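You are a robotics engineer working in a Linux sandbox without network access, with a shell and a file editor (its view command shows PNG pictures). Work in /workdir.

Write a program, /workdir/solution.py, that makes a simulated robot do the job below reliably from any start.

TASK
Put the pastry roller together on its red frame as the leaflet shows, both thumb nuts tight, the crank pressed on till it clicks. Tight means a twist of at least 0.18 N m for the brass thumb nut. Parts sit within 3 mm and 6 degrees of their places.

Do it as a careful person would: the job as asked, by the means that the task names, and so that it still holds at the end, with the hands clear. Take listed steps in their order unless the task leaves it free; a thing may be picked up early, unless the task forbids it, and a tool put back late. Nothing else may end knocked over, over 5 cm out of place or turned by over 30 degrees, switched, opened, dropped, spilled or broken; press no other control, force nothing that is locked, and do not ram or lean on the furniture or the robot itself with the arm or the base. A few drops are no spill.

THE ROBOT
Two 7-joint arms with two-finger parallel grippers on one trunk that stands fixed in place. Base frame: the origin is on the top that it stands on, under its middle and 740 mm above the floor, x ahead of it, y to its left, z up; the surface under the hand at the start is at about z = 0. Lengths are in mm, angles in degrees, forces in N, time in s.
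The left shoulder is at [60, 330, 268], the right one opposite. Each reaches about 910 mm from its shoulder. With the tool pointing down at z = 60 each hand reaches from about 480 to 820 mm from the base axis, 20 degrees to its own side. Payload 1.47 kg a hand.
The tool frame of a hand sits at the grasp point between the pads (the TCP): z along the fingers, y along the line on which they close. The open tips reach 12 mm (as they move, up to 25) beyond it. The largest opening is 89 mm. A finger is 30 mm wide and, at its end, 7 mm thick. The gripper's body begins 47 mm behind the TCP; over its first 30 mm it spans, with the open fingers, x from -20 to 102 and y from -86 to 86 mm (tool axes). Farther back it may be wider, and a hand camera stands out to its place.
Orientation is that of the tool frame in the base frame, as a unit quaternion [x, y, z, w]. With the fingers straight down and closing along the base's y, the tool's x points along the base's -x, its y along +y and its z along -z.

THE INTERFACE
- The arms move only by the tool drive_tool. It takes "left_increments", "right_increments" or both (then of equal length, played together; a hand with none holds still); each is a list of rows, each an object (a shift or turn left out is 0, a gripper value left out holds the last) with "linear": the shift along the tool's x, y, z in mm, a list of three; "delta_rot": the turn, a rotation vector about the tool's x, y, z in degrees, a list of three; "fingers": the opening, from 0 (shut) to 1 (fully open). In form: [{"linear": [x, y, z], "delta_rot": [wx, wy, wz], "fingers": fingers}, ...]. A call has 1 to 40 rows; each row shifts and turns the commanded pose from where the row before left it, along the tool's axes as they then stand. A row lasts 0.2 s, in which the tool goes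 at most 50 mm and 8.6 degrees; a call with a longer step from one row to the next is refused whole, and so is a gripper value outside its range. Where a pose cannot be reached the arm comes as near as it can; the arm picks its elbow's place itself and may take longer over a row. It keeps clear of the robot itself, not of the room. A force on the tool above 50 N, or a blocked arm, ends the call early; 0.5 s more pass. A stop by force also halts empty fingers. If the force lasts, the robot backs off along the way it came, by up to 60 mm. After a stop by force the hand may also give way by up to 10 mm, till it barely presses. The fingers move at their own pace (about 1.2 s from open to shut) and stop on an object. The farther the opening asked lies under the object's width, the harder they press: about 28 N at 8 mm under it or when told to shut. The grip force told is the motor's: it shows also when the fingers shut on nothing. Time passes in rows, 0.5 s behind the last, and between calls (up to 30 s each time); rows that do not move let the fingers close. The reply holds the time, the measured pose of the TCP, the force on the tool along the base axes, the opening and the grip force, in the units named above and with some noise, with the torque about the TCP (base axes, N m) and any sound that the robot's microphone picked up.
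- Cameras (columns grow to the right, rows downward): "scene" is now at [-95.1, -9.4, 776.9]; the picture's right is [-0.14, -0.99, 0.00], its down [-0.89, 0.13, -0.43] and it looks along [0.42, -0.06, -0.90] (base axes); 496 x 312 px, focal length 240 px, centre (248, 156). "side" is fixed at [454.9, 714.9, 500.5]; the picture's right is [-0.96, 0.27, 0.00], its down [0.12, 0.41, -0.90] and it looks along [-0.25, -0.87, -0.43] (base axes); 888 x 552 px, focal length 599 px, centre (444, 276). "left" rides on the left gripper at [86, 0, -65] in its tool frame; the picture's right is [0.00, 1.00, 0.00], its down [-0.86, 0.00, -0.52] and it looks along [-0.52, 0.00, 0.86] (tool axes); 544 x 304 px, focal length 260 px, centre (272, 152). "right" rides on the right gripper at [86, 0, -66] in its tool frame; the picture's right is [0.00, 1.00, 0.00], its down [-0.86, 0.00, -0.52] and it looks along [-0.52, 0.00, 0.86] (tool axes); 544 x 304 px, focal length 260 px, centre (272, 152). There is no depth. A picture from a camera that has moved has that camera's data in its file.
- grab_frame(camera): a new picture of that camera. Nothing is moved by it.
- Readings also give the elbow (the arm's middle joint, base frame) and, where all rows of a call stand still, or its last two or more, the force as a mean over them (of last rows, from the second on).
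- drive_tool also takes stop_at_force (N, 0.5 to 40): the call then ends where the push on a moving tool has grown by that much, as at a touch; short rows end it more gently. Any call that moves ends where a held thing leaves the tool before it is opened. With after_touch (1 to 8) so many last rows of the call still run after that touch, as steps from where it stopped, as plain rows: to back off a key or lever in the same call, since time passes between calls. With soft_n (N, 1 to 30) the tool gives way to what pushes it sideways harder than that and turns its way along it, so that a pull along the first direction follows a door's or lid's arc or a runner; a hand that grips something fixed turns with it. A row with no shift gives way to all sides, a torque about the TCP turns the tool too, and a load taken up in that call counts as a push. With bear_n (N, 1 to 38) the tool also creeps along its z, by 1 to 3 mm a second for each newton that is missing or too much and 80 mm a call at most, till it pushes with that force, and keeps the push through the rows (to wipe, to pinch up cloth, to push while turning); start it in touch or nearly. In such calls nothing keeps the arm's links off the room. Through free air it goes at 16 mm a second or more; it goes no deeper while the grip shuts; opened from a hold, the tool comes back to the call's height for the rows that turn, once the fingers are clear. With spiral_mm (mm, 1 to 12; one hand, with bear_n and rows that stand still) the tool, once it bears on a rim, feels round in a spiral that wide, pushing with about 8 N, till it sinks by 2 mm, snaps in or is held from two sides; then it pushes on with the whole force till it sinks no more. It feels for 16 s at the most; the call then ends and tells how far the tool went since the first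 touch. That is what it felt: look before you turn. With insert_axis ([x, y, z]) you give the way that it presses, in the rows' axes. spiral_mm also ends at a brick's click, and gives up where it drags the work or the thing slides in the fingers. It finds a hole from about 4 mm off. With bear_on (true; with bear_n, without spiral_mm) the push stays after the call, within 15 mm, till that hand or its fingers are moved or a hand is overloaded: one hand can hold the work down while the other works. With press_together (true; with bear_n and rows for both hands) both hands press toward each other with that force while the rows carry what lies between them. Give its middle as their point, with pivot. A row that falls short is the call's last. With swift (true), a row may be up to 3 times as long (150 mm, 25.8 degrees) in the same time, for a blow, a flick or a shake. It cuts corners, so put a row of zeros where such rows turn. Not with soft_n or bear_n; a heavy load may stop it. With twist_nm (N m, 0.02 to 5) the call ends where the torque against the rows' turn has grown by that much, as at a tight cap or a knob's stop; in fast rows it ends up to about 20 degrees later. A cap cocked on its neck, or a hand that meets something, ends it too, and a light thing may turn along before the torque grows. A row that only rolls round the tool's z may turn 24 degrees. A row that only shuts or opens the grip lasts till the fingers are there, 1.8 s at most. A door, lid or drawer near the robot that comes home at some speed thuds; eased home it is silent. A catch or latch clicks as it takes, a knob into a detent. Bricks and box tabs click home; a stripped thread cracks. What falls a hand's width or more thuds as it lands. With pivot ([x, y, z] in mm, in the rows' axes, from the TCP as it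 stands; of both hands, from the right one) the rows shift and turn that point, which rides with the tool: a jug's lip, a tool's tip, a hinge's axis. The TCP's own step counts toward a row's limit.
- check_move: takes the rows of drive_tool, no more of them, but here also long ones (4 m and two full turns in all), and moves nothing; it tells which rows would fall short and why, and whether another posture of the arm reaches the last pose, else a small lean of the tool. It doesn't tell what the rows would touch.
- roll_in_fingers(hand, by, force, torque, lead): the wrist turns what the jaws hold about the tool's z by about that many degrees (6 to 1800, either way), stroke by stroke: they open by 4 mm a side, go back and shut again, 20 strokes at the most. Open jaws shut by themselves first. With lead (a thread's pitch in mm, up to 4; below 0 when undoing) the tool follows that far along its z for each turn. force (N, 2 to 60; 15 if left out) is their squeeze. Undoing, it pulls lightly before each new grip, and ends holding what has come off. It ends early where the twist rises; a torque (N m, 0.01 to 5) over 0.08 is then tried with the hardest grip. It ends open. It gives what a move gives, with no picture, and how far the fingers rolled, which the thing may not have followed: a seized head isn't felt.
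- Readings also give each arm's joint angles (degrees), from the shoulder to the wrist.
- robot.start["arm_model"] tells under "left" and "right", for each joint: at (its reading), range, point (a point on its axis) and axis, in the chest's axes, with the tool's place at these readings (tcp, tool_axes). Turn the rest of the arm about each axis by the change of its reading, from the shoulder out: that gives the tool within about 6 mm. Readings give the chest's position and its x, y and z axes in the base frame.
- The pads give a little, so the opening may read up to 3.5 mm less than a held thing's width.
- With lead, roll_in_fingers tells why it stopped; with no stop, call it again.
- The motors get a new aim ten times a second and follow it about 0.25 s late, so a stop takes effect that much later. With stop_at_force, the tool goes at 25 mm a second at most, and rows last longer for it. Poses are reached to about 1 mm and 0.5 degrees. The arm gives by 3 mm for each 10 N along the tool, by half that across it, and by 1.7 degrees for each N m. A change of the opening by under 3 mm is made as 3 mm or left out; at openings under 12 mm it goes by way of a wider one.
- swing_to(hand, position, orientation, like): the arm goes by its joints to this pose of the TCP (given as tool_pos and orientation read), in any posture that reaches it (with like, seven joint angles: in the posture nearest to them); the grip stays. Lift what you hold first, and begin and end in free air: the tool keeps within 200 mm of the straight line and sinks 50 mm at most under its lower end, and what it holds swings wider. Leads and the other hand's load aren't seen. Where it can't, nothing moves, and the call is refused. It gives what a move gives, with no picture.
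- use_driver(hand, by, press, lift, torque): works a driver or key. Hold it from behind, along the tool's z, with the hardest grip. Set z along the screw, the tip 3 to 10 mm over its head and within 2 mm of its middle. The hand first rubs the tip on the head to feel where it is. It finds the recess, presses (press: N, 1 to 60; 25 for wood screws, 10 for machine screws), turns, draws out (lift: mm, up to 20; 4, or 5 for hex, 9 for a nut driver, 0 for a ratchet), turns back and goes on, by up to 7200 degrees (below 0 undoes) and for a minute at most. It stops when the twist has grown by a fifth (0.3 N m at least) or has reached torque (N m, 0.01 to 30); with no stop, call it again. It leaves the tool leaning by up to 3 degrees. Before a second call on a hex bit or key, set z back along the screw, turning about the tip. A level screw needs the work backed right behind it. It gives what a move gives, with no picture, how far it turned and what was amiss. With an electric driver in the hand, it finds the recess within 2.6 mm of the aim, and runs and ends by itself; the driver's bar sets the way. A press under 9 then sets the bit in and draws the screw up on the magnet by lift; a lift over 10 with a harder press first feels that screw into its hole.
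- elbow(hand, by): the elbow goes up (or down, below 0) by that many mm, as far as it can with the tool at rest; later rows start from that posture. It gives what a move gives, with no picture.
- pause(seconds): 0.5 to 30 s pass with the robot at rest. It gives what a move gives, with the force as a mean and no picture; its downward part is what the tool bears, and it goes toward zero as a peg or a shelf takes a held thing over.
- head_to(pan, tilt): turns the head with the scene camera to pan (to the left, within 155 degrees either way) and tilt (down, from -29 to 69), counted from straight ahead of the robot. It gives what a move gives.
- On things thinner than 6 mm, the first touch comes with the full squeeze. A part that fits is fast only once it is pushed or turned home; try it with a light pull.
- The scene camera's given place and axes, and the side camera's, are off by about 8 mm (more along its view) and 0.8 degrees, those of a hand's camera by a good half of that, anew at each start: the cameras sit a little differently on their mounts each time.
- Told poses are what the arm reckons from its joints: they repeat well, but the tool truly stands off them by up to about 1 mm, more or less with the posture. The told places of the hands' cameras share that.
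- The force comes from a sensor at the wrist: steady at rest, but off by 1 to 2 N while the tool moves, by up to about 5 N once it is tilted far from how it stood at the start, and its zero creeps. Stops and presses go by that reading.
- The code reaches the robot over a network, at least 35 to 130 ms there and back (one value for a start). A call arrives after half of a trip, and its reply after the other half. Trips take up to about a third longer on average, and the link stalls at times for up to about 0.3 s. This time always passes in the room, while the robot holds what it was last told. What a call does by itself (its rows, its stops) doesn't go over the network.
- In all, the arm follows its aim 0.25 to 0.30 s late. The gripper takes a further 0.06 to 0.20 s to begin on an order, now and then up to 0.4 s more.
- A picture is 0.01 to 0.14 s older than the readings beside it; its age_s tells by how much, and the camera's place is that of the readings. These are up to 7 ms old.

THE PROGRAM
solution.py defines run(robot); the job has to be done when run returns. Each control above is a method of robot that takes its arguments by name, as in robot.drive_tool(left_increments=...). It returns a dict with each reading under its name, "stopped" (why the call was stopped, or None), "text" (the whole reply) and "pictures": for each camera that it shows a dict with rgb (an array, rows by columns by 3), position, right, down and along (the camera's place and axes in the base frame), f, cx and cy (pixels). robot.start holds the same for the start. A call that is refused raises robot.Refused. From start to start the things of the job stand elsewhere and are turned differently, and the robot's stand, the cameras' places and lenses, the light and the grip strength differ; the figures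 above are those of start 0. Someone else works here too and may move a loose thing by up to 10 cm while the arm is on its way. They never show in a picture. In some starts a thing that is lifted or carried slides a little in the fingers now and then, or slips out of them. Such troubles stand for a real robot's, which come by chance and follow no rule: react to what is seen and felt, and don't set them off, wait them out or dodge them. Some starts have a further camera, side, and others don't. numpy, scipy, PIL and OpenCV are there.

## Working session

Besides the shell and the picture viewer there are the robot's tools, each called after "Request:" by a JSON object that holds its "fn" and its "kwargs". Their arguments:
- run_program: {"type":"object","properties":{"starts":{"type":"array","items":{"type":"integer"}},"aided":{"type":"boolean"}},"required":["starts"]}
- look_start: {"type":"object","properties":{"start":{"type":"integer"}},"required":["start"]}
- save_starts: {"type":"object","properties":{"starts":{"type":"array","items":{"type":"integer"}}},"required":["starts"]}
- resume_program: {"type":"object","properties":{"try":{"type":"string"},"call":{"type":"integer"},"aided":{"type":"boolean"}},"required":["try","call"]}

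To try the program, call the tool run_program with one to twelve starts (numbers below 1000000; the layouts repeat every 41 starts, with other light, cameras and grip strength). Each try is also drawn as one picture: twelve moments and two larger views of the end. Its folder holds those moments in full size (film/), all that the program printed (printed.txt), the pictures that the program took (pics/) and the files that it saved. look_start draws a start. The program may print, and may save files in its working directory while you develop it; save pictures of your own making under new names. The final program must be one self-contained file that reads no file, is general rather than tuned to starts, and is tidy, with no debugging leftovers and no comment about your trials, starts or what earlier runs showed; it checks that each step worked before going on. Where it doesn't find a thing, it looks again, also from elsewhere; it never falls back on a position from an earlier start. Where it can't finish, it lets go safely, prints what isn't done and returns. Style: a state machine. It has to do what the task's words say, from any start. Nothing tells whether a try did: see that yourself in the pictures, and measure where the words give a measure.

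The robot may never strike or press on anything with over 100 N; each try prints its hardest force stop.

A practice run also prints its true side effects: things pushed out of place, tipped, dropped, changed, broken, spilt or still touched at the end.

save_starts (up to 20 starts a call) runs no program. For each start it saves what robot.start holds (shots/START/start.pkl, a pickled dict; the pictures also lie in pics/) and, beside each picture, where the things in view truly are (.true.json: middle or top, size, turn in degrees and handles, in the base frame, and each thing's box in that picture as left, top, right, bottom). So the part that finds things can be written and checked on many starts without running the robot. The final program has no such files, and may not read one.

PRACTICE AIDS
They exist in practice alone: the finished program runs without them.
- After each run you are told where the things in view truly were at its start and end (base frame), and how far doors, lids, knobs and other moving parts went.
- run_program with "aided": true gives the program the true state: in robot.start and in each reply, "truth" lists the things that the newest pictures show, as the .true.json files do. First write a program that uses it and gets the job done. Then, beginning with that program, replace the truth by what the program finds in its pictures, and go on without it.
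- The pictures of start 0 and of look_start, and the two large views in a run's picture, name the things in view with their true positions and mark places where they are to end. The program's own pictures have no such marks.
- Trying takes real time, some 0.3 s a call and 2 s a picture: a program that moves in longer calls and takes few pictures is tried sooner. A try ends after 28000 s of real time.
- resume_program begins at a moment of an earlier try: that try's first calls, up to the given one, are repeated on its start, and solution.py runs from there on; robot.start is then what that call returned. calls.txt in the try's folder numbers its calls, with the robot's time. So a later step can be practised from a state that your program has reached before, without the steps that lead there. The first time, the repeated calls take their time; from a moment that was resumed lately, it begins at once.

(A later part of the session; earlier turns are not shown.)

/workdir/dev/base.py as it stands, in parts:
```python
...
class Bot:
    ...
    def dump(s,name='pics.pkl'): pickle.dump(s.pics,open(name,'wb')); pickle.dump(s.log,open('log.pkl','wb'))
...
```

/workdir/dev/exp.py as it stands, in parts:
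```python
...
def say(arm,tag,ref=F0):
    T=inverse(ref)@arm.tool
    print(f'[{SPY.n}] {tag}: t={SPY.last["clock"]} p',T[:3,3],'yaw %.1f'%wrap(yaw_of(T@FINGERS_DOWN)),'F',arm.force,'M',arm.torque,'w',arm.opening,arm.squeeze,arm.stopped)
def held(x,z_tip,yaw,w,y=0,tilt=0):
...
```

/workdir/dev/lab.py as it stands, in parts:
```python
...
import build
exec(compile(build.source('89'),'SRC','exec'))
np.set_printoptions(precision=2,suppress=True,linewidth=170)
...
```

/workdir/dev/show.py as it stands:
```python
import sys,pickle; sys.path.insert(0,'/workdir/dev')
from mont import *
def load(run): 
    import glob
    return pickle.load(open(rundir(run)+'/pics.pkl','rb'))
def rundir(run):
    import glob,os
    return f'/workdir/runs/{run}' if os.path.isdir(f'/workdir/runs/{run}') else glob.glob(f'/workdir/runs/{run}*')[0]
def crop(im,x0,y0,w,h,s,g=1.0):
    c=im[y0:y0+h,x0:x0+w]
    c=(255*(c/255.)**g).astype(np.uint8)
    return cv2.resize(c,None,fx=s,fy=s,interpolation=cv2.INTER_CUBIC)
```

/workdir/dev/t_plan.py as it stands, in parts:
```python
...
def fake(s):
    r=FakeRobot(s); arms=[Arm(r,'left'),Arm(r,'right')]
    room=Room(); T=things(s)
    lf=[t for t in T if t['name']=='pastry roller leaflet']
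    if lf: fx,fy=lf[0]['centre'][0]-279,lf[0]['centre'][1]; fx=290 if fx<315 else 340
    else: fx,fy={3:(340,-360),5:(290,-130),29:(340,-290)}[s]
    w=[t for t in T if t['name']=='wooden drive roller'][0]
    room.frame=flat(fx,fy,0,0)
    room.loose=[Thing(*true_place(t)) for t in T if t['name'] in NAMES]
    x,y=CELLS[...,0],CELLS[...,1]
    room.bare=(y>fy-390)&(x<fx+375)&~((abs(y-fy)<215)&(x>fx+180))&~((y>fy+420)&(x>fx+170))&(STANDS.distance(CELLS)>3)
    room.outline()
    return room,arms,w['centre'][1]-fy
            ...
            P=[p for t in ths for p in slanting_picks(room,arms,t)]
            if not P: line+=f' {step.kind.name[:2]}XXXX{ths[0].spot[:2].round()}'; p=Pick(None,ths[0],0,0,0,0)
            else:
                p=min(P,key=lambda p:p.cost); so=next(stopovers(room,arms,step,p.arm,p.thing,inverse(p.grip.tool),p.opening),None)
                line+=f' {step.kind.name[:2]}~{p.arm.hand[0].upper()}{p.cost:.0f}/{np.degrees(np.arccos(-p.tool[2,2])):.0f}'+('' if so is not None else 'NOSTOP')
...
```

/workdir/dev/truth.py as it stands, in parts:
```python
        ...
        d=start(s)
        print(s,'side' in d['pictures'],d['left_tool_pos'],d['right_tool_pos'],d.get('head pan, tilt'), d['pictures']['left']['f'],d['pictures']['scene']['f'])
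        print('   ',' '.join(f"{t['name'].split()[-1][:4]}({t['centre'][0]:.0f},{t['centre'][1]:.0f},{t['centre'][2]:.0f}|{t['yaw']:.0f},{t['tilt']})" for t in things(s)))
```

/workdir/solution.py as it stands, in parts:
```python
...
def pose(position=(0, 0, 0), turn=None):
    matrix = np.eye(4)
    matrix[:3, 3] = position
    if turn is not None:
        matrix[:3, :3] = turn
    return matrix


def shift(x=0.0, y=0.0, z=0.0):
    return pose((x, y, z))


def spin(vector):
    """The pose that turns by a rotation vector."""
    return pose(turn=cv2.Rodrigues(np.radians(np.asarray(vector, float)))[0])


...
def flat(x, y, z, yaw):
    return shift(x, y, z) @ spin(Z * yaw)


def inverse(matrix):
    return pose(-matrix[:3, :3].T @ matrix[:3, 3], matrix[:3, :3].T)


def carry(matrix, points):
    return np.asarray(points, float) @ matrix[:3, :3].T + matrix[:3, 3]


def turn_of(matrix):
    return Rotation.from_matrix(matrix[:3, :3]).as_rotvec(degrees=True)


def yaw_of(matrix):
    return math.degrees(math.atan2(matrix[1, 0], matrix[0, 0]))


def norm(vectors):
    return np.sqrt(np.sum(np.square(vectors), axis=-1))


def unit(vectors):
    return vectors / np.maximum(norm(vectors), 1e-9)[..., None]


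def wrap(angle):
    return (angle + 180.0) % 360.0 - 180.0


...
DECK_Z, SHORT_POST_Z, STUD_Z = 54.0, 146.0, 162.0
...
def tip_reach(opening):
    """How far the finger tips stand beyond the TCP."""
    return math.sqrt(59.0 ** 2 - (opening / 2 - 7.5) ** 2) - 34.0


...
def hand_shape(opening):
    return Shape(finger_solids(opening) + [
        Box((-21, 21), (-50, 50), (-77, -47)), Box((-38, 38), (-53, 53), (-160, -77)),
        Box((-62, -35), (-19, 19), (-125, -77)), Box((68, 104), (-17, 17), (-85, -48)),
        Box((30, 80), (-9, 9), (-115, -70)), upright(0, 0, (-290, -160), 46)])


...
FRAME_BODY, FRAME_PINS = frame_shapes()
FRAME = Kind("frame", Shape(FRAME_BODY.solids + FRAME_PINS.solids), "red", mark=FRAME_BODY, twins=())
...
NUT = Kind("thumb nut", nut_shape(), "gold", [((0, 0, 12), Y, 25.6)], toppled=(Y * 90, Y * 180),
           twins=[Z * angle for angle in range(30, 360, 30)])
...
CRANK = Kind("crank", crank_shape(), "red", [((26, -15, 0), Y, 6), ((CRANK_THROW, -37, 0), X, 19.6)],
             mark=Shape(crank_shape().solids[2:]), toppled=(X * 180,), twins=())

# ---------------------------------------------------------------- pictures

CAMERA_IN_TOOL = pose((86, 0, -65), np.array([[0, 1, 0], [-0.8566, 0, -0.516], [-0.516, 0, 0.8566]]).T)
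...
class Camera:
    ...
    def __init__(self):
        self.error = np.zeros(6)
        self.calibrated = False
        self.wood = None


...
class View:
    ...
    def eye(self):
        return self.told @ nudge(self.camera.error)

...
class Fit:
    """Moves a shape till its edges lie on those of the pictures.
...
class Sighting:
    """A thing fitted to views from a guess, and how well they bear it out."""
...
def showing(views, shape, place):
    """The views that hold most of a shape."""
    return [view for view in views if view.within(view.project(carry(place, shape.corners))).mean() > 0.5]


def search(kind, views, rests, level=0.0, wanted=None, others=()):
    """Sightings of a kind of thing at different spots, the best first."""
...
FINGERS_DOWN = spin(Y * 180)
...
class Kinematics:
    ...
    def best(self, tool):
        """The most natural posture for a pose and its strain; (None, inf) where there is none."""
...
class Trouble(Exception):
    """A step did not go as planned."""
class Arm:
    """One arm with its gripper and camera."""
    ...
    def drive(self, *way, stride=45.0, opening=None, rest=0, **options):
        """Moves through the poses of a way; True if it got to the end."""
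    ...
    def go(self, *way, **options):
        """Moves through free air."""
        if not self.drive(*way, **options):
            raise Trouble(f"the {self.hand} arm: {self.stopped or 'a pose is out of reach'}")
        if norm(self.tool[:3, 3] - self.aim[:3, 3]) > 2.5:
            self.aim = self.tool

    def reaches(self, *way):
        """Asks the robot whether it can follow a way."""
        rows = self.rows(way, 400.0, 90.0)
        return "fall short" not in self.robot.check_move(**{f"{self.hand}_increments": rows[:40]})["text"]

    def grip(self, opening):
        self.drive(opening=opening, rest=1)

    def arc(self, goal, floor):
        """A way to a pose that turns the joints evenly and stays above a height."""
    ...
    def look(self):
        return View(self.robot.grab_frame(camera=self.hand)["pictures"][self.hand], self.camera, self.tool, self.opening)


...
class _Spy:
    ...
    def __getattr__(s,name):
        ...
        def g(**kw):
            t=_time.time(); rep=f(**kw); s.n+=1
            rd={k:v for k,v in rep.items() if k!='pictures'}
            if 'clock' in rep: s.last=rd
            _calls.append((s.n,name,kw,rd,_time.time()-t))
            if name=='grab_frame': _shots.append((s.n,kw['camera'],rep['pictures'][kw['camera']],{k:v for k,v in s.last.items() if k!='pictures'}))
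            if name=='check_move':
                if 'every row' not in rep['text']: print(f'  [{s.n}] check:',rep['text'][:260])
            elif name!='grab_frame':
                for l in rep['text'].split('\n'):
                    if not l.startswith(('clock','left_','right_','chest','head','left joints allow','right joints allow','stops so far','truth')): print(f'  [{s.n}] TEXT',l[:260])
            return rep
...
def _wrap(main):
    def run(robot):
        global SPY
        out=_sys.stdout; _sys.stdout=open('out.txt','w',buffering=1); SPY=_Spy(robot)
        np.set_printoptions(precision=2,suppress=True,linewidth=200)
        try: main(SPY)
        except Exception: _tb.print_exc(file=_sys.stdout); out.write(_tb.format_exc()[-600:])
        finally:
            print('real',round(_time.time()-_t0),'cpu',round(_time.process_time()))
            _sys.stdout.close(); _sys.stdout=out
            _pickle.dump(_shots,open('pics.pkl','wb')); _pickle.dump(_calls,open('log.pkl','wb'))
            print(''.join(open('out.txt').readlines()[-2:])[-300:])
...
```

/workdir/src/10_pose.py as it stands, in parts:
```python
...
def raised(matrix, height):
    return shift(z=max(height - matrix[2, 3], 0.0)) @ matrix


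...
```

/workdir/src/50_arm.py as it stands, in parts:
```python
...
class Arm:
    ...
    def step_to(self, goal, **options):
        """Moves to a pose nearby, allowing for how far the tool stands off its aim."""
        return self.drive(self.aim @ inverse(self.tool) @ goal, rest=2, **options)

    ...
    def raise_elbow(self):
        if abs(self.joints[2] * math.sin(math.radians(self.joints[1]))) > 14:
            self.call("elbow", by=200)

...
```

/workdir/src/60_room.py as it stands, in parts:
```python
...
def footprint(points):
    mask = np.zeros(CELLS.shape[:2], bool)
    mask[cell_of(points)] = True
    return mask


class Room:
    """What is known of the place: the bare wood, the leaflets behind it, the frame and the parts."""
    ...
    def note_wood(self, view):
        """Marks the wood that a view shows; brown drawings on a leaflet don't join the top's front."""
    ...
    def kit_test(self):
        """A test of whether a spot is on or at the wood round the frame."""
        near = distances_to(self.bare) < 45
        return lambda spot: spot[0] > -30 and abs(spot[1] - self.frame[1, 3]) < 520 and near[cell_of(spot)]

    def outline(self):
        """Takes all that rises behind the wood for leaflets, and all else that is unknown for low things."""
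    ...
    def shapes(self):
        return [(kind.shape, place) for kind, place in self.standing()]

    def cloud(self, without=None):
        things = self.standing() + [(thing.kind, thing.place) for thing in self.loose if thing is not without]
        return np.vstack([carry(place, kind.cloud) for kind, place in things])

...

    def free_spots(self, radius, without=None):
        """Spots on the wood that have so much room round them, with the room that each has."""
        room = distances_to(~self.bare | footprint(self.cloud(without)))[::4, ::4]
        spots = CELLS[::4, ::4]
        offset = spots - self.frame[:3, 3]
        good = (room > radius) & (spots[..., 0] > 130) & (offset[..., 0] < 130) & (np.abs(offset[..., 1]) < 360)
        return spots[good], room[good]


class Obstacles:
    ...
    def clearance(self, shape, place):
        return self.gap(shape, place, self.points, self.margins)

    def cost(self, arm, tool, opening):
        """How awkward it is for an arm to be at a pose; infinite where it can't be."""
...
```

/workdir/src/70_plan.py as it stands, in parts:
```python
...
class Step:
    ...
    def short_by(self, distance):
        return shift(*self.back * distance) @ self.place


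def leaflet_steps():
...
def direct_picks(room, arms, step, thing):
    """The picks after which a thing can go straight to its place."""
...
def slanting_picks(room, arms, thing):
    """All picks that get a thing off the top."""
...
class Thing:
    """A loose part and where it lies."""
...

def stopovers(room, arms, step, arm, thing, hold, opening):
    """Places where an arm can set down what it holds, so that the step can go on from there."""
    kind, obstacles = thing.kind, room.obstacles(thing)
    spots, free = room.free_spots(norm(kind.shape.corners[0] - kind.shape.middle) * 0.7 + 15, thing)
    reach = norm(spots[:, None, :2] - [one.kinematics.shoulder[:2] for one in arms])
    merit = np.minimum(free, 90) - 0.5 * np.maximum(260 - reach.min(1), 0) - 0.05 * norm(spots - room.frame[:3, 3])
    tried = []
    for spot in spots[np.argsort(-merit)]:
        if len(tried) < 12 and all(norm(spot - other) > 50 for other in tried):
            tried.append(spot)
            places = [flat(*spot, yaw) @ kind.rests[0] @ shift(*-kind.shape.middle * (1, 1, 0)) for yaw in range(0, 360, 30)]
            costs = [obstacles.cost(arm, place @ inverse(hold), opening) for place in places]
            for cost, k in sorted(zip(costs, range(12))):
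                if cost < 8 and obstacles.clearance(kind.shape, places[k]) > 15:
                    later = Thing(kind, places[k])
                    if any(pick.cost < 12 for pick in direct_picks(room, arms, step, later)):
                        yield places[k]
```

```bash
cd /workdir && sed -i 's/p=Pick(None,ths\[0\],0,0,0,0)/p=Pick(arms[0],ths[0],0,0,0,0)/' dev/t_plan.py && export OMP_NUM_THREADS=1 OPENBLAS_NUM_THREADS=1; (python3 dev/t_plan.py "range(9,24)" > /tmp/p1.txt & python3 dev/t_plan.py "range(24,40)" > /tmp/p2.txt; wait); cat /tmp/p1.txt /tmp/p2.txt
```

```text
9 [ 340. -102.] -102 2s  beL0 beR0 woXXXX[ 332. -204.] spL0 spR0 beL0 beL1 whR0 brL0 thR1 thR2 chL2 crR1
10 [ 290. -148.] -109 3s  beR0 beL0 woR2 spR0 spR2 beR3 be~R1/30 whR1 brL0 thR0 thL0 chL2 cr~R1/15
11 [ 340. -260.] -155 2s  beR0 beR1 woR1 spR0 sp~R2/15 beL1 be~R2/30 whR0 brR0 thR0 thR1 chR4 crR0
12 [340. -42.] -198 1s  beR0 beR0 woR1 spL0 spR0 beL0 beR2 whR1 brL0 thR1 thR2 chL2 crR0
13 [290. -63.] -157 3s  beR0 beL0 woR0 spL0 spL4 beR0 beR1 whR1 brL1 thL0 thR1 chL3 crR2
14 [290. -35.] -128 3s  beL0 beL0 woR6 spL0 spL0 beR2 beR2 whR0 brL0 thR0 thR2 chL0 crL6
15 [340. -92.] -108 2s  beL0 beL0 woR2 spR0 spL0 beL0 beR0 whR0 brL0 thR0 th~L3/30 chL2 crR1
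16 [340. -43.] -172 2s  beL0 beL1 woR0 spR2 sp~R1/15 beL1 beR5 whR1 brL0 thL0 thL0 chL4 crR0
17 [340. -78.] -142 2s  beL0 beR0 woR0 spL0 spL6 beL0 beR3 whR0 brL0 thL0 thR1 chL2 cr~R1/15
18 [340. -89.] -123 2s  beR0 beR2 woXXXX[ 356. -212.] spL1 spL1 beR3 beL5 whR0 brL0 thL0 thR5 chL3 crR1
19 [ 340. -178.] -144 2s  beR0 beR0 woR2 spL0 spXXXX[ 354. -272.] beR0 beR2 whR0 brL0 thL0 thR0 chL3 crR1
20 [290. -43.] -159 2s  beL0 beL0 woR1 spR2 spR1 beL1 beL1 whR3 brL0 thL0 thL1 chL5 crR1
21 [340. -69.] -134 2s  beR0 beL0 woR3 spL2 spR4 beL1 beR1 whR0 brL0 thR0 thR0 chL2 crR0
22 [ 340. -296.] -106 2s  beL0 beR1 woXXXX[ 347. -402.] spR0 spR3 beL2 be~R2/42 whR0 brR0 thR0 thR2 chR3 crR0
23 [290. -48.] -151 2s  beL0 beR0 woR1 spR1 spR3 beR1 beR1 whR2 brL1 thL0 thR3 chL1 crR0
24 [290. -10.] -141 3s  beL2 beR2 woR1 spR0 spR2 beR4 be~L1/30 whR0 brL0 thL0 thL0 chL1 crR2
25 [290. -56.] -127 3s  beL0 beL1 woXXXX[ 275. -183.] spR0 spR1 beR3 be~L1/15 whR2 brL0 thL0 thR1 chL1 crR0
26 [ 340. -264.] -139 5s  beL0 be~L0/15 woR2 spL0 spR1 beL3 be~L5/15 whR1 brR2 thR0 th~R1/15 ch~R3/30 crR0
27 [ 340. -255.] -150 3s  beR0 beR3 woR1 spL0 sp~L6/0 beL3 be~R3/15 whR0 brL3 thR0 thR0 ch~R3/15 crR0
28 [ 340. -160.] -136 2s  beR0 beL0 woL7 spR0 spL3 beR0 beL0 whR0 brL0 thR0 thL1 chR5 crR0
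29 [ 340. -290.] -121 3s  beL0 beR1 woXXXX[ 259. -411.] spL1 spR4 beR0 be~R0/15 whR0 brR0 thR0 th~R2/30 chR5 crR0
30 [290.  -8.] -153 2s  beL2 beR3 woR0 spL1 spR1 beL4 be~R1/15 whR1 brL0 thL0 thL0 chL2 crR1
31 [290. -14.] -168 1s  beL0 beL1 woR1 spL0 spR2 beR2 beR4 whR1 brL0 thL2 thR2 chL0 crL5
32 [340. -49.] -166 5s  beL0 beL0 woR0 spL0 spL2 beR0 beR2 whR1 brL0 thR0 th~R1/30 chL1 crR9
33 [ 340. -102.] -102 2s  beL0 beR2 woXXXX[ 346. -204.] spR0 spR1 beL2 beR6 whR2 brL0 thR0 thR1 chL2 crR5
34 [290. -78.] -132 3s  beL0 beL0 woR4 spR4 sp~L3/30 beR0 be~L2/0 whR2 brL0 thR0 thR1 chR1 crR1
35 [ 340. -156.] -125 2s  beL0 beL0 woR1 spL1 spL2 beR0 beR0 whR0 brL0 thL0 thL0 chL3 crR2
36 [ 290. -121.] -131 3s  beR0 beL1 woR3 spR0 spR4 beR1 be~R5/42 whR1 brL0 thR1 thR1 chL2 crR0
37 [ 340. -268.] -131 2s  beL0 beR1 woR3 spR1 sp~R3/0 beR0 be~R2/30 whR0 brL2 thL0 thR0 chR6 crR0
38 [ 340. -222.] -204 2s  beL0 beR1 woR0 spL0 spR3 beL2 be~L4/0 whR0 brR0 thL0 thR1 ch~R2/30 crR0
39 [340. -70.] -209 3s  beR0 beR0 woR1 spR0 spL0 beL0 be~L4/55 whR0 brL2 thR0 thR0 chL0 crR0
```

```bash
cd /workdir && python3 - <<'E'
p='dev/t_plan.py'; s=open(p).read()
s=s.replace("    room.frame=flat(fx,fy,0,0)\n","    ly=fy; fy=w['centre'][1]+147\n    room.frame=flat(fx,fy,0,0)\n").replace("abs(y-fy)<215","abs(y-ly)<215")
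open(p,'w').write(s)
E
cat > src/80_job.py <<'E'


# ---------------------------------------------------------------- the job

SURVEY = (("left", 260), ("right", -240), ("right", -420), ("right", -600), ("left", 90), ("left", -80))
NEAR_BY = np.array([1.5, 1.5, 0.6, 0.0, 0.0, 0.4])
IN_HAND = np.array([1.5, 0.4, 1.5, 0.3, 2.0, 0.5])
GOOD_ENOUGH = 0.33
TRIES = 6


def viewpoint(target, yaw, lean, distance):
    """The pose from which a hand camera looks at a spot; the lean is a rotation vector."""
    back = distance * np.array([0.34, 0, -0.94]) - CAMERA_IN_TOOL[:3, 3]
    return shift(*target) @ spin(lean) @ spin(Z * yaw) @ FINGERS_DOWN @ shift(*back)


def viewpoints(obstacles, arm, target, distance):
    """The easiest viewpoint on each side of a spot with its cost, the easiest first."""
    hinge = unit(np.cross(Z, target - arm.kinematics.shoulder))
    found = []
    for yaw in (90, 180, -90, 0):
        tools = [(abs(lean) / 12, viewpoint(target, yaw, lean * hinge, distance + abs(lean)))
                 for lean in (0, -15, 15, -30, 30, -42)]
        found.append(min(((obstacles.cost(arm, tool, 0) + extra, tool) for extra, tool in tools), key=first_of))
    return sorted((option for option in found if option[0] < 12), key=first_of)


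def first_of(option):
    return option[0]


class Job:
    """The state machine.  Each state is a method that does its part and returns the next state."""

    def __init__(self, robot):
        self.arms = {hand: Arm(robot, hand) for hand in ("left", "right")}
        self.room, self.steps, self.views = Room(), leaflet_steps(), []
        self.arm = self.arms["left"]
        self.pick = self.hold = self.target = None
        self.parked, self.mistaken, self.last_seen = set(), [], {}
        self.direct, self.troubles = True, 0

    def run(self, state):
        while state is not None:
            checkpoint(self, state)  #dev
            try:
                state = state()
            except Trouble as trouble:
                print(f"{self.step.label}: {trouble}")
                self.troubles += 1
                state = self.recover if self.troubles < TRIES else self.give_up

    @property
    def step(self):
        return self.steps[min(len(self.room.built), len(self.steps) - 1)]

    # ------------------------------------------------------------ moving and looking

    def way_to(self, arm, goal, *onward):
        """A way that rises as far as it must to keep clear of everything, or None."""
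        obstacles, hand, ways = self.room.obstacles(), hand_shape(round(max(arm.opening, 45))), []
        loads = [(hand, np.eye(4))] + [(self.step.kind.shape, self.hold)] * (self.hold is not None)
        for floor in (130, 180, 220, 260, 300, 350):
            start, end = raised(arm.aim, floor), raised(goal, floor)
            if max(arm.kinematics.best(tool)[1] for tool in (start, end)) < math.inf:
                way = [start] + arm.arc(start, end)
                gap = min(obstacles.clearance(shape, tool @ held) for tool in way for shape, held in loads)
                ways.append((-min(gap, 22), way + [goal]))
                if gap >= 22 and arm.reaches(*way, goal, *onward):
                    return way + [goal]
        for _, way in sorted((option for option in ways if -22 < option[0] < -5), key=first_of)[:2]:
            if arm.reaches(*way, *onward):
                return way
        return None

    def travel(self, goal, *onward, opening=None):
        """Takes the working arm to a pose; False if there is no way there and onward."""
        way = self.way_to(self.arm, goal, *onward)
        log("travel", self.arm.hand, goal[:3, 3], way and round(way[0][2, 3]))  #dev
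        if way is not None:
            self.parked.discard(self.arm)
            self.arm.go(*way, opening=opening, rest=1)
            self.arm.raise_elbow()
        return way is not None

    def work_with(self, arm):
        """Parks the other arm at its side of the table."""
        for other in set(self.arms.values()) - self.parked - {arm}:
            self.arm = other
            left = flat(310, np.clip(self.room.frame[1, 3] + 620, 420, 600), 330, 180 + 30)
            if self.travel((left if other.hand == "left" else flat(300, -700, 330, 122)) @ FINGERS_DOWN):
                self.parked.add(other)
        self.arm = arm

    def look(self):
        view = self.arm.look()
        if view.camera.calibrated:
            self.room.note_wood(view)
        return view

    def look_at(self, target, distance, skip=0):
        """A view of a spot by the arm that has it easiest, or None."""
        obstacles = self.room.obstacles()
        options = [(cost + 1.5 * (arm is not self.arm) + 9 * (not arm.camera.calibrated), arm, tool)
                   for arm in self.arms.values() for cost, tool in viewpoints(obstacles, arm, target, distance)]
        for _, arm, tool in sorted(options, key=first_of)[skip:skip + 3]:
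            self.work_with(arm)
            if self.travel(tool, opening=0):
                return self.look()
        return None

    def add_things(self, kind, views, rests):
        """Notes things of a kind that show in the views, as far as they are still missing."""
        room = self.room
        missing = sum(step.kind is kind for step in self.steps[len(room.built):])
        missing -= sum(thing.kind is kind for thing in room.loose)
        for sighting in search(kind, views, rests, wanted=room.kit_test(), others=room.shapes()) if missing else ():
            taken = [thing.spot for thing in room.loose] + self.mistaken
            log("sighting", kind.name, sighting.spot, yaw_of(sighting.place), sighting.merit)  #dev
            if missing and sighting.merit > GOOD_ENOUGH and all(norm(sighting.spot - spot) > 22 for spot in taken):
                room.loose.append(Thing(kind, sighting.place))
                missing -= 1

    def confirm(self, thing, views):
        """Fits a loose thing to new views; False if it isn't there."""
        sighting = Sighting(thing.kind, thing.place, views, others=self.room.shapes(), reaches=(6, 4, 2.5, 1.5))
        fit = sighting.fit  #dev
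        log("confirm", thing.kind.name, sighting.spot, fit.moved, np.array([sighting.merit, fit.support, fit.detail, fit.seen, sighting.filled, sighting.apart]))  #dev
        if sighting.merit > GOOD_ENOUGH:
            thing.place = sighting.place
        return sighting.merit > GOOD_ENOUGH

    def lose(self, thing):
        self.room.loose.remove(thing)
        self.last_seen[thing.kind] = thing.spot

    def check_load(self):
        """Looks whether the part is still in the fingers and how it lies there; gives the view."""
        arm, kind, view = self.arm, self.step.kind, self.look()
        tips = arm.tool @ shift(z=tip_reach(self.pick.grip.width) - 6)
        sighting = Sighting(kind, arm.tool @ self.hold, [view], IN_HAND, pivot=tips, reaches=(6, 4, 2.5, 1.5, 1.5))
        fit = sighting.fit
        log("load", arm.opening, fit.moved, np.array([fit.support, fit.detail, fit.seen, sighting.filled]))  #dev
        if arm.opening < self.pick.grip.width - 4 or fit.support < 0.3 or sighting.filled < 0.3:
            self.last_seen[kind] = carry(arm.tool @ self.hold, kind.shape.middle) * (1, 1, 0)
            self.hold = None
            raise Trouble("it slipped out of the fingers")
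        if norm(fit.moved / IN_HAND) > 1.0:
            self.hold = inverse(arm.tool) @ fit.place
        view.load = [(kind.shape, arm.tool @ self.hold)]
        return view

    def goal(self, distance):
        """The tool's pose when the part is so far short of its place."""
        return self.target @ self.step.short_by(distance) @ inverse(self.hold)

    def shortfall(self):
        """How far the part in the fingers is short of its place."""
        return (inverse(self.target) @ (self.arm.tool @ self.hold - self.target @ self.step.place))[:3, 3] @ self.step.back

    def let_go(self):
        self.arm.grip(self.pick.grip.width + 10)
        self.arm.drive(rest=1)
        self.hold = None

    # ------------------------------------------------------------ states: getting to know the place

    def survey(self):
        """Looks over the table with both hand cameras and finds the frame."""
        for hand, y in SURVEY:
            arm = self.arms[hand]
            arm.go(*arm.arc(arm.aim, viewpoint((320, y, 0), 90, -20 * X, 370)), opening=0, rest=1)
            self.views.append(arm.look())
            self.room.note_wood(self.views[-1])
        frames = search(FRAME, self.views, FRAME.rests)
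        if not frames:
            raise Trouble("the red frame is not to be seen")
        self.room.frame = frames[0].place
        self.room.outline()
        return self.calibrate

    def calibrate(self):
        """Looks at the frame from three sides with each hand, which tells how the cameras truly sit."""
        room = self.room
        for arm in self.arms.values():
            self.work_with(arm)
            options = viewpoints(room.obstacles(), arm, carry(room.frame, (-15, 0, 40)), 285)[:3]
            for _, tool in sorted(options, key=lambda option: arm.kinematics.best(option[1])[0][6]):
                if self.travel(tool):
                    self.views.append(arm.look())
        sighting = calibrate(room.frame, showing(self.views, FRAME.shape, room.frame))
        log("frame", sighting.place[:3, 3], yaw_of(sighting.place), sighting.fit.support, *[arm.camera.error for arm in self.arms.values()])  #dev
        if sighting.fit.support < 0.45:
            raise Trouble("the red frame can't be measured")
        room.frame = sighting.place
        room.bare[:] = False
        for view in self.views:
            room.note_wood(view)
        for kind in dict.fromkeys(step.kind for step in self.steps):
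            self.add_things(kind, self.views, kind.rests[:1])
        room.outline()
        self.views = []
        return self.choose

    def find(self):
        """Looks for the next part where it was last seen, then all round the frame."""
        kind, room = self.step.kind, self.room
        targets = [self.last_seen[kind]] * (kind in self.last_seen)
        targets += [carry(room.frame, (x, y, 0)) for y in (0, -230, 230, -380, 380) for x in (-160, 90)]
        for skip, target in itertools.product((0, 1), targets):
            view = self.look_at(target, 330, skip)
            if view is not None:
                self.add_things(kind, [view], kind.rests)
            if any(thing.kind is kind for thing in room.loose):
                return self.choose
        raise Trouble("it is not to be found")

    # ------------------------------------------------------------ states: fetching a part

    def choose(self):
        """Chooses the part, the arm and the grip, and brings the hand over the part."""
        step, arms = self.step, list(self.arms.values())
        things = [thing for thing in self.room.loose if thing.kind is step.kind]
        if not things:
            return self.find
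        for self.direct in (True, False):
            picks = [pick for thing in things for pick in
                     (direct_picks(self.room, arms, step, thing) if self.direct else slanting_picks(self.room, arms, thing))]
            refused = []
            for pick in sorted(picks, key=lambda pick: pick.cost + (pick.arm is not self.arm)):
                if sum(pick.arm is other.arm and norm((pick.tool - other.tool)[:3, 2:].T).dot((60, 0.2)) < 12 for other in refused) > 1:
                    continue
                log("try", step.label, self.direct, pick.arm.hand, pick.cost, pick.thing.spot, pick.tool[:3, 2], pick.opening)  #dev
                self.work_with(pick.arm)
                if self.travel(pick.tool @ shift(z=-105), pick.tool, opening=pick.opening):
                    self.pick = pick
                    return self.approach
                refused.append(pick)
        raise Trouble("no hand can get at it")

    def approach(self):
        """Makes sure that the part still lies there, and comes down round it."""
        arm, pick, thing = self.arm, self.pick, self.pick.thing
        planned, views = pick.tool, []
        for distance in (None, 40):
            if distance:
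                arm.go(pick.tool @ shift(z=-distance), rest=2)
            views.append(self.look())
            if not self.confirm(thing, views):
                self.lose(thing)
                self.add_things(thing.kind, views[-1:], thing.kind.rests)
                arm.go(planned @ shift(z=-105))
                return self.choose
        if not (arm.step_to(pick.tool @ shift(z=-8), stride=5, stop_at_force=8)
                and arm.step_to(pick.tool, stride=3, stop_at_force=8)):
            raise Trouble("the fingers met something on the way down")
        log("at grasp", (inverse(pick.tool) @ arm.tool)[:3, 3], arm.force)  #dev
        return self.grasp

    def grasp(self):
        """Shuts the fingers, measures how the part lies in them and lifts it."""
        arm, pick, kind = self.arm, self.pick, self.step.kind
        arm.grip(0)
        arm.drive(rest=2)
        if abs(arm.opening - pick.grip.width) > 4:
            raise Trouble("the fingers did not close on it")
        expected = arm.tool @ inverse(pick.grip.tool)
        expected[2] = (pick.thing.place @ pick.twin)[2]
        expected = pose(expected[:3, 3], (spin(Z * wrap(yaw_of(expected) - yaw_of(pick.thing.place @ pick.twin))) @ pick.thing.place @ pick.twin)[:3, :3])
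        view = self.look()
        fit = Fit(kind.shape, expected, [view], (1.5, 1.5, 0.3, 0, 0, 1.0), reaches=(5, 3, 1.5, 1.5))
        log("gripped", arm.opening, arm.force, fit.moved, np.array([fit.support, fit.detail, fit.seen]))  #dev
        self.hold = inverse(arm.tool) @ fit.place
        self.room.loose.remove(pick.thing)
        arm.go(shift(z=12) @ arm.aim, stride=6)
        arm.go(shift(z=45) @ arm.aim, stride=20, rest=1)
        self.check_load()
        return self.offer if self.direct else self.set_down

    def set_down(self):
        """Puts the part on a free spot of the table."""
        arm, step, opening = self.arm, self.step, self.pick.grip.width + 10
        places = stopovers(self.room, list(self.arms.values()), step, arm, self.hold, opening)
        for place in itertools.islice(places, 12):
            if self.travel(shift(z=40) @ place @ inverse(self.hold), place @ inverse(self.hold)):
                self.check_load()
                tool = place @ inverse(self.hold)
                arm.go(shift(z=10) @ tool)
                arm.step_to(shift(z=-2) @ tool, stride=2, stop_at_force=4)
                log("set down", (arm.tool - tool)[:3, 3], arm.force)  #dev
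                self.let_go()
                self.room.loose.append(Thing(step.kind, place))
                arm.go(arm.aim @ shift(z=-50), stride=20)
                return self.choose
        raise Trouble("there is no free spot for it")

    # ------------------------------------------------------------ states: putting a part on

    def offer(self):
        """Brings the part in front of its place and measures the frame from there."""
        arm, step, self.target = self.arm, self.step, self.room.frame
        if not self.travel(self.goal(step.entry + 45), self.goal(step.release)):
            raise Trouble("the arm can't reach its place")
        views = [self.check_load()]
        arm.step_to(self.goal(step.entry + 14), stride=15)
        views.append(self.check_load())
        fit = Fit(FRAME_PINS, self.room.frame, views, NEAR_BY, others=self.room.shapes()[1:] + [(FRAME_BODY, self.room.frame)],
                  pivot=self.room.frame @ shift(*step.place[:3, 3]))
        log("target", fit.moved, np.array([fit.support, fit.seen]))  #dev
        if fit.support > 0.3:
            self.target = fit.place
        for distance in (8, 3):
            arm.step_to(self.goal(step.entry + distance), stride=3)
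            log("aim", (arm.tool - self.goal(step.entry + distance))[:3, 3], turn_of(arm.tool @ inverse(self.goal(0))))  #dev
        return {NUT: self.screw, CRANK: self.press}.get(step.kind, self.lower)

    def lower(self):
        """Lowers the part over its posts or into its notches."""
        arm, step = self.arm, self.step
        end = step.release or -1.5
        for distance, stride in ((max(step.entry - 22, end), 2), (min(end + 6, step.entry - 22), 5), (end, 2)):
            if distance < self.shortfall() - 1 and distance >= end:
                free = arm.step_to(self.goal(distance), stride=stride, stop_at_force=6)
                log("lower", self.shortfall(), (arm.tool - self.goal(self.shortfall()))[:2, 3], arm.force, arm.torque, arm.stopped)  #dev
                if not free:
                    break
        if self.shortfall() > step.release + 2.5:
            self.look()  #dev
            arm.step_to(self.goal(step.entry + 10), stride=5)
            self.troubles += 1
            if self.troubles >= TRIES:
                raise Trouble("it does not go on")
            return self.offer
        self.let_go()
        return self.inspect

    def screw(self):
        return None

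    def press(self):
        return None

    def inspect(self):
        """Backs off and looks whether the part sits in its place."""
        arm, step = self.arm, self.step
        arm.go(arm.aim @ shift(z=-30), stride=10)
        arm.go(raised(arm.aim, STUD_Z + 45), opening=self.pick.grip.width + 30, rest=1)
        place = self.room.frame @ step.place
        sighting = Sighting(step.kind, place, [self.look()], (1.5, 1.5, 3, 1, 1, 1), self.room.shapes())
        fit = sighting.fit  #dev
        log("inspect", fit.moved, np.array([fit.support, fit.detail, fit.seen, sighting.filled]))  #dev
        self.room.built.append((step.kind, place))
        self.troubles = 0
        return self.choose if len(self.room.built) < len(self.steps) else None

    def recover(self):
        return None

    def give_up(self):
        return None


def run(robot):
    job = Job(robot)
    job.run(job.survey)
E
python3 - <<'E'
p='/workdir/src/70_plan.py'; s=open(p).read()
s=s.replace("def stopovers(room, arms, step, arm, thing, hold, opening):","def stopovers(room, arms, step, arm, hold, opening):")
s=s.replace("kind, obstacles = thing.kind, room.obstacles(thing)\n    spots","kind, obstacles = step.kind, room.obstacles()\n    spots")
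s=s.replace("* 0.7 + 15, thing)","* 0.7 + 15)")
open(p,'w').write(s)
p='/workdir/src/60_room.py'; s=open(p).read()
s=s.replace("def free_spots(self, radius, without=None):","def free_spots(self, radius):").replace("footprint(self.cloud(without)))[::4","footprint(self.cloud()))[::4")
open(p,'w').write(s)
p='/workdir/dev/t_plan.py'; s=open(p).read()
s=s.replace("p.arm,p.thing,inverse","p.arm,inverse")
open(p,'w').write(s)
E
cat > dev/build.py <<'E'
import glob,sys,re
def source(upto='99',dev=True):
    s=''.join(open(f).read() for f in sorted(glob.glob('/workdir/src/*.py')) if f.split('/')[-1][:2]<=upto)
    return s if dev else ''.join(l for l in s.splitlines(True) if not l.rstrip().endswith('#dev'))
if __name__=='__main__':
    # build.py final | dev [resume-checkpoint] [extra files]
    if sys.argv[1]=='final': s=source(dev=False)
    else:
        s=source()+'\n'+open('/workdir/dev/logwrap.py').read()
        for f in sys.argv[2:]: s+='\n'+(f'RESUME={f!r}\n' if f.endswith('.pkl') else open(f).read())
    open('/workdir/solution.py','w').write(s.rstrip()+'\n')
    compile(s,'solution.py','exec')
E
cat > dev/logwrap.py <<'E'
import sys as _sys, pickle as _pickle, time as _time, traceback as _tb, os as _os
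_shots=[]; _calls=[]; _t0=_time.time(); RESUME=None; SPY=None; _base=0
class _Spy:
    def __init__(s,robot): s._r=robot; s.start=robot.start; s.Refused=robot.Refused; s.n=0; s.last=dict(robot.start)
    def __getattr__(s,name):
        f=getattr(s._r,name)
        def g(**kw):
            t=_time.time(); rep=f(**kw); s.n+=1
            rd={k:v for k,v in rep.items() if k!='pictures'}
            if 'left_tool_pos' in rep: s.last=rd
            _calls.append((s.n,name,kw,rd,_time.time()-t))
            if name=='grab_frame': _shots.append((s.n,kw['camera'],rep['pictures'][kw['camera']],{**{k:v for k,v in s.last.items() if k!='pictures'},'truth':rep.get('truth')}))
            if name=='check_move':
                if 'every row' not in rep['text']: print(f'  [{s.n}] check:',rep['text'][:200].replace('\n',' '))
            elif name!='grab_frame':
                for l in rep['text'].split('\n'):
                    if not l.startswith(('clock','left_','right_','chest','head','left joints allow','right joints allow','stops so far','truth')): print(f'  [{s.n}] TEXT',l[:260])
            return rep
        return g
def log(*a):
    print(f'  [{SPY.n}]',*[round(float(x),2) if isinstance(x,(float,np.floating)) else x for x in a])
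def _fixed():
    g=globals(); return {k:v for k,v in g.items() if isinstance(v,(Kind,Shape)) or (isinstance(v,type) and v.__module__==Job.__module__)}
def checkpoint(job,state):
    print(f'[{SPY.n}] t={SPY.last["clock"]:.0f} == {state.__name__} ({job.step.label})')
    ids={id(v):k for k,v in _fixed().items()}; ids[id(SPY)]='SPY'; ids[id(job.steps)]='STEPS'
    for k in _fixed().values():
        if isinstance(k,Kind): ids.setdefault(id(k.shape),('shape',[n for n,v in _fixed().items() if v is k][0]))
    class P(_pickle.Pickler):
        def persistent_id(s,o): return ids.get(id(o))
    _os.makedirs('cp',exist_ok=True)
    if not job.views or state.__name__!='calibrate': P(open(f'cp/{SPY.n:04d}_{state.__name__}.pkl','wb')).dump(job)
def restore(path,spy=None):
    class U(_pickle.Unpickler):
        def persistent_load(s,k): return spy if k=='SPY' else leaflet_steps() if k=='STEPS' else globals()[k[1]].shape if isinstance(k,tuple) else globals()[k]
    return U(open(path,'rb')).load()
def main(robot):
    if RESUME:
        old=restore(RESUME,robot); n,name=_os.path.basename(RESUME)[:-4].split('_',1); robot.n=int(n)
        job=old
        for k,v in FRESH().items(): job.__dict__.setdefault(k,v)
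        EXPERIMENT(job,name)
    else:
        job=Job(robot); job.run(job.survey)
def FRESH(): return {}
def EXPERIMENT(job,name): job.run(getattr(job,name))
def run(robot):
    global SPY
    out=_sys.stdout; _sys.stdout=open('out.txt','w',buffering=1); SPY=_Spy(robot)
    np.set_printoptions(precision=2,suppress=True,linewidth=200)
    try: main(SPY)
    except Exception: _tb.print_exc(file=_sys.stdout)
    finally:
        print('clock',SPY.last['clock'],'real',round(_time.time()-_t0),'cpu',round(_time.process_time()))
        _sys.stdout.close(); _sys.stdout=out
        _pickle.dump(_shots,open('pics.pkl','wb')); _pickle.dump(_calls,open('log.pkl','wb'))
        print(''.join(open('out.txt').readlines()[-3:])[-300:])
E
sed -i "s/build.source('89')/build.source('89')+open('\/workdir\/dev\/logwrap.py').read()/" dev/lab.py
export OMP_NUM_THREADS=1 OPENBLAS_NUM_THREADS=1; (python3 dev/t_plan.py "range(0,20)" > /tmp/p1.txt & python3 dev/t_plan.py "range(20,40)" > /tmp/p2.txt; wait); cat /tmp/p1.txt /tmp/p2.txt | grep -E "XXX|NOSTOP|wo~|Trace"; python3 dev/build.py dev; head -30 runs/015_start0/calls.txt | cut -c1-150
```

```text
19 [ 340. -175.] -147 2s  beR0 beR0 woR2 spL0 spXXXX[ 354. -272.] beR0 beR2 whR0 brL0 thL0 thR0 chL3 crR1
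25 [290. -36.] -147 2s  beL0 beL1 wo~R2/42 spR0 spR1 beL2 beR3 whR2 brL0 thL0 thR1 chL1 crR0
1 2.6 s drive_tool
2 4.2 s drive_tool
3 4.3 s grab_frame
4 5.2 s drive_tool
5 6.6 s drive_tool
6 6.7 s grab_frame
7 8.2 s drive_tool
8 9.2 s drive_tool
9 9.3 s grab_frame
10 10.3 s drive_tool
11 12.2 s drive_tool
12 12.3 s grab_frame
13 16.1 s drive_tool
14 16.2 s grab_frame
15 17.4 s drive_tool
16 17.5 s grab_frame
17 18.8 s drive_tool
18 21.6 s drive_tool
19 24.0 s drive_tool
20 24.1 s grab_frame
21 26.0 s drive_tool
22 27.2 s drive_tool
23 30.0 s drive_tool
24 32.5 s drive_tool
25 34.3 s drive_tool
26 35.5 s drive_tool
27 38.4 s drive_tool
28 40.8 s drive_tool
29 42.6 s drive_tool
30 43.8 s drive_tool
```

Request:
{"fn": "run_program", "kwargs": {"starts": [0,1,2], "aided": true}}

```text
start 0: the program ran to its end; ended at 354 s after 323 calls; force stops 0; side effects: roller low1 is still touched; picture: runs/017_start0/film.png
truly, at the start (base frame, mm): bearing block middle [266.0, 285.0, 15.0], turned 63.0 degrees; bearing block middle [434.0, 80.0, 15.0], turned -17.0 degrees; roller spacer middle [401.0, -126.0, 5.0], turned 155.0 degrees; bearing block middle [150.0, -175.0, 15.0], turned 127.0 degrees; bearing block middle [165.0, 166.0, 15.0], turned 44.0 degrees; roller spacer middle [146.0, -51.0, 5.0], turned -49.0 degrees; wooden drive roller middle [320.0, -207.0, 18.0], turned -79.0 degrees; white top roller middle [362.0, -294.0, 18.0], turned -82.0 degrees; roller bridge middle [314.0, 134.0, 12.0], turned -176.0 degrees; feed chute middle [161.0, -287.0, 9.0], turned -87.0 degrees; brass thumb nut middle [94.0, 30.0, 9.0], turned -5.0 degrees; brass thumb nut middle [394.0, 12.0, 9.0], turned 163.0 degrees; roller crank middle [371.0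, -379.0, 10.0], turned 15.0 degrees; pastry roller leaflet middle [568.0, -67.0, 133.0], turned -90.0 degrees; pink tiffin tier middle [275.0, -560.0, 15.0], turned 0.0 degrees; blue tiffin lid middle [275.0, -688.0, 14.0], turned 0.0 degrees
truly, at the end (base frame, mm): bearing block middle [289.0, 10.0, 109.0], turned -91.0 degrees; bearing block middle [291.0, 10.0, 70.0], turned -90.0 degrees; roller spacer middle [290.0, 10.0, 90.0], turned 91.0 degrees; bearing block middle [150.0, -175.0, 71.0], turned 127.0 degrees; bearing block middle [290.0, -130.0, 70.0], turned 90.0 degrees; roller spacer middle [290.0, -130.0, 90.0], turned -90.0 degrees; wooden drive roller middle [290.0, -69.0, 80.0], turned 179.0 degrees; white top roller middle [362.0, -294.0, 18.0], turned -82.0 degrees; roller bridge middle [314.0, 134.0, 12.0], turned -176.0 degrees; feed chute middle [161.0, -287.0, 9.0], turned -87.0 degrees; brass thumb nut middle [94.0, 30.0, 9.0], turned -5.0 degrees; brass thumb nut middle [394.0, 12.0, 9.0], turned 163.0 degrees; roller crank middle [371.0, -379.0, 10.0], turned 15.0 degrees; blue tiffin lid middle [275.0, -688.0, 14.0], turned 0.0 degrees; tiffin carrier leaflet middle [519.0, -820.0, 133.0], turned -90.0 degrees; pink tiffin tier middle [275.0, -560.0, 15.0], turned 0.0 degrees
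upper right block: there is no free spot for it
[323] t=348 == recover (upper right block)
clock 347.8 real 627 cpu 18

start 1: the program ran to its end; ended at 73 s after 47 calls; force stops 0; side effects: roller low0 is still touched; picture: runs/017_start1/film.png
truly, at the start (base frame, mm): bearing block middle [204.0, 18.0, 15.0], turned 146.0 degrees; bearing block middle [301.0, 177.0, 15.0], turned 15.0 degrees; roller spacer middle [458.0, -81.0, 5.0], turned 179.0 degrees; bearing block middle [88.0, 213.0, 15.0], turned -140.0 degrees; bearing block middle [171.0, 204.0, 15.0], turned 123.0 degrees; roller spacer middle [236.0, 303.0, 5.0], turned -79.0 degrees; wooden drive roller middle [285.0, -159.0, 18.0], turned -89.0 degrees; white top roller middle [380.0, -233.0, 18.0], turned -93.0 degrees; roller bridge middle [439.0, 80.0, 12.0], turned -76.0 degrees; feed chute middle [194.0, -274.0, 9.0], turned 92.0 degrees; brass thumb nut middle [379.0, 341.0, 9.0], turned 140.0 degrees; brass thumb nut middle [511.0, 288.0, 9.0], turned 18.0 degrees; roller crank middle [417.0, -314.0, 10.0], turned -14.0 degrees; pink tiffin tier middle [325.0, -510.0, 15.0], turned 0.0 degrees; pastry roller leaflet middle [607.0, -11.0, 133.0], turned -91.0 degrees; blue tiffin lid middle [325.0, -638.0, 14.0], turned 0.0 degrees
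truly, at the end (base frame, mm): bearing block middle [208.0, 15.0, 72.0], turned 144.0 degrees; bearing block middle [301.0, 177.0, 15.0], turned 15.0 degrees; roller spacer middle [458.0, -81.0, 5.0], turned 179.0 degrees; bearing block middle [88.0, 213.0, 15.0], turned -140.0 degrees; bearing block middle [171.0, 204.0, 15.0], turned 123.0 degrees; roller spacer middle [236.0, 303.0, 5.0], turned -79.0 degrees; wooden drive roller middle [285.0, -159.0, 18.0], turned -89.0 degrees; white top roller middle [380.0, -233.0, 18.0], turned -93.0 degrees; roller bridge middle [439.0, 80.0, 12.0], turned -76.0 degrees; feed chute middle [194.0, -274.0, 9.0], turned 92.0 degrees; brass thumb nut middle [379.0, 341.0, 9.0], turned 140.0 degrees; brass thumb nut middle [511.0, 288.0, 9.0], turned 18.0 degrees; roller crank middle [417.0, -314.0, 10.0], turned -14.0 degrees; stamp spring middle [390.0, 590.0, 11.0], turned -90.0 degrees; stamp spring middle [390.0, 662.0, 11.0], turned -90.0 degrees; orange stamp button middle [450.0, 590.0, 10.0], turned -90.0 degrees
lower left block: it slipped out of the fingers
[47] t=73 == recover (lower left block)
clock 72.9 real 100 cpu 10

start 2: the program ran to its end; ended at 266 s after 202 calls; force stops 0; side effects: roller spacer1 is still touched; picture: runs/017_start2/film.png
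truly, at the start (base frame, mm): bearing block middle [154.0, -195.0, 15.0], turned -41.0 degrees; bearing block middle [160.0, -102.0, 15.0], turned -127.0 degrees; roller spacer middle [466.0, -312.0, 5.0], turned 62.0 degrees; bearing block middle [205.0, -423.0, 15.0], turned -19.0 degrees; bearing block middle [181.0, 69.0, 15.0], turned -90.0 degrees; roller spacer middle [294.0, -84.0, 5.0], turned -16.0 degrees; wooden drive roller middle [361.0, -410.0, 18.0], turned -95.0 degrees; white top roller middle [358.0, -485.0, 18.0], turned -93.0 degrees; roller bridge middle [406.0, -71.0, 12.0], turned 139.0 degrees; feed chute middle [154.0, -530.0, 9.0], turned -99.0 degrees; brass thumb nut middle [159.0, -260.0, 9.0], turned -121.0 degrees; brass thumb nut middle [543.0, 75.0, 9.0], turned -157.0 degrees; roller crank middle [415.0, -575.0, 10.0], turned -15.0 degrees; pastry roller leaflet middle [622.0, -263.0, 133.0], turned -91.0 degrees
truly, at the end (base frame, mm): bearing block middle [154.0, -195.0, 15.0], turned -41.0 degrees; bearing block middle [340.0, -330.0, 70.0], turned 90.0 degrees; roller spacer middle [466.0, -312.0, 5.0], turned 62.0 degrees; bearing block middle [205.0, -423.0, 15.0], turned -19.0 degrees; bearing block middle [340.0, -190.0, 70.0], turned -90.0 degrees; roller spacer middle [341.0, -190.0, 179.0], turned -90.0 degrees; wooden drive roller middle [340.0, -269.0, 80.0], turned -180.0 degrees; white top roller middle [358.0, -485.0, 18.0], turned -93.0 degrees; roller bridge middle [406.0, -71.0, 12.0], turned 139.0 degrees; feed chute middle [154.0, -530.0, 9.0], turned -99.0 degrees; brass thumb nut middle [159.0, -260.0, 9.0], turned -121.0 degrees; brass thumb nut middle [543.0, 75.0, 9.0], turned -157.0 degrees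; roller crank middle [415.0, -575.0, 10.0], turned -15.0 degrees; pastry roller leaflet middle [622.0, -263.0, 133.0], turned -91.0 degrees; stamp spring middle [390.0, 412.0, 11.0], turned -90.0 degrees; green stamp plunger middle [280.0, 510.0, 34.0], turned -78.0 degrees
left spacer: it does not go on
[202] t=266 == give_up (left spacer)
clock 266.1 real 389 cpu 13
```

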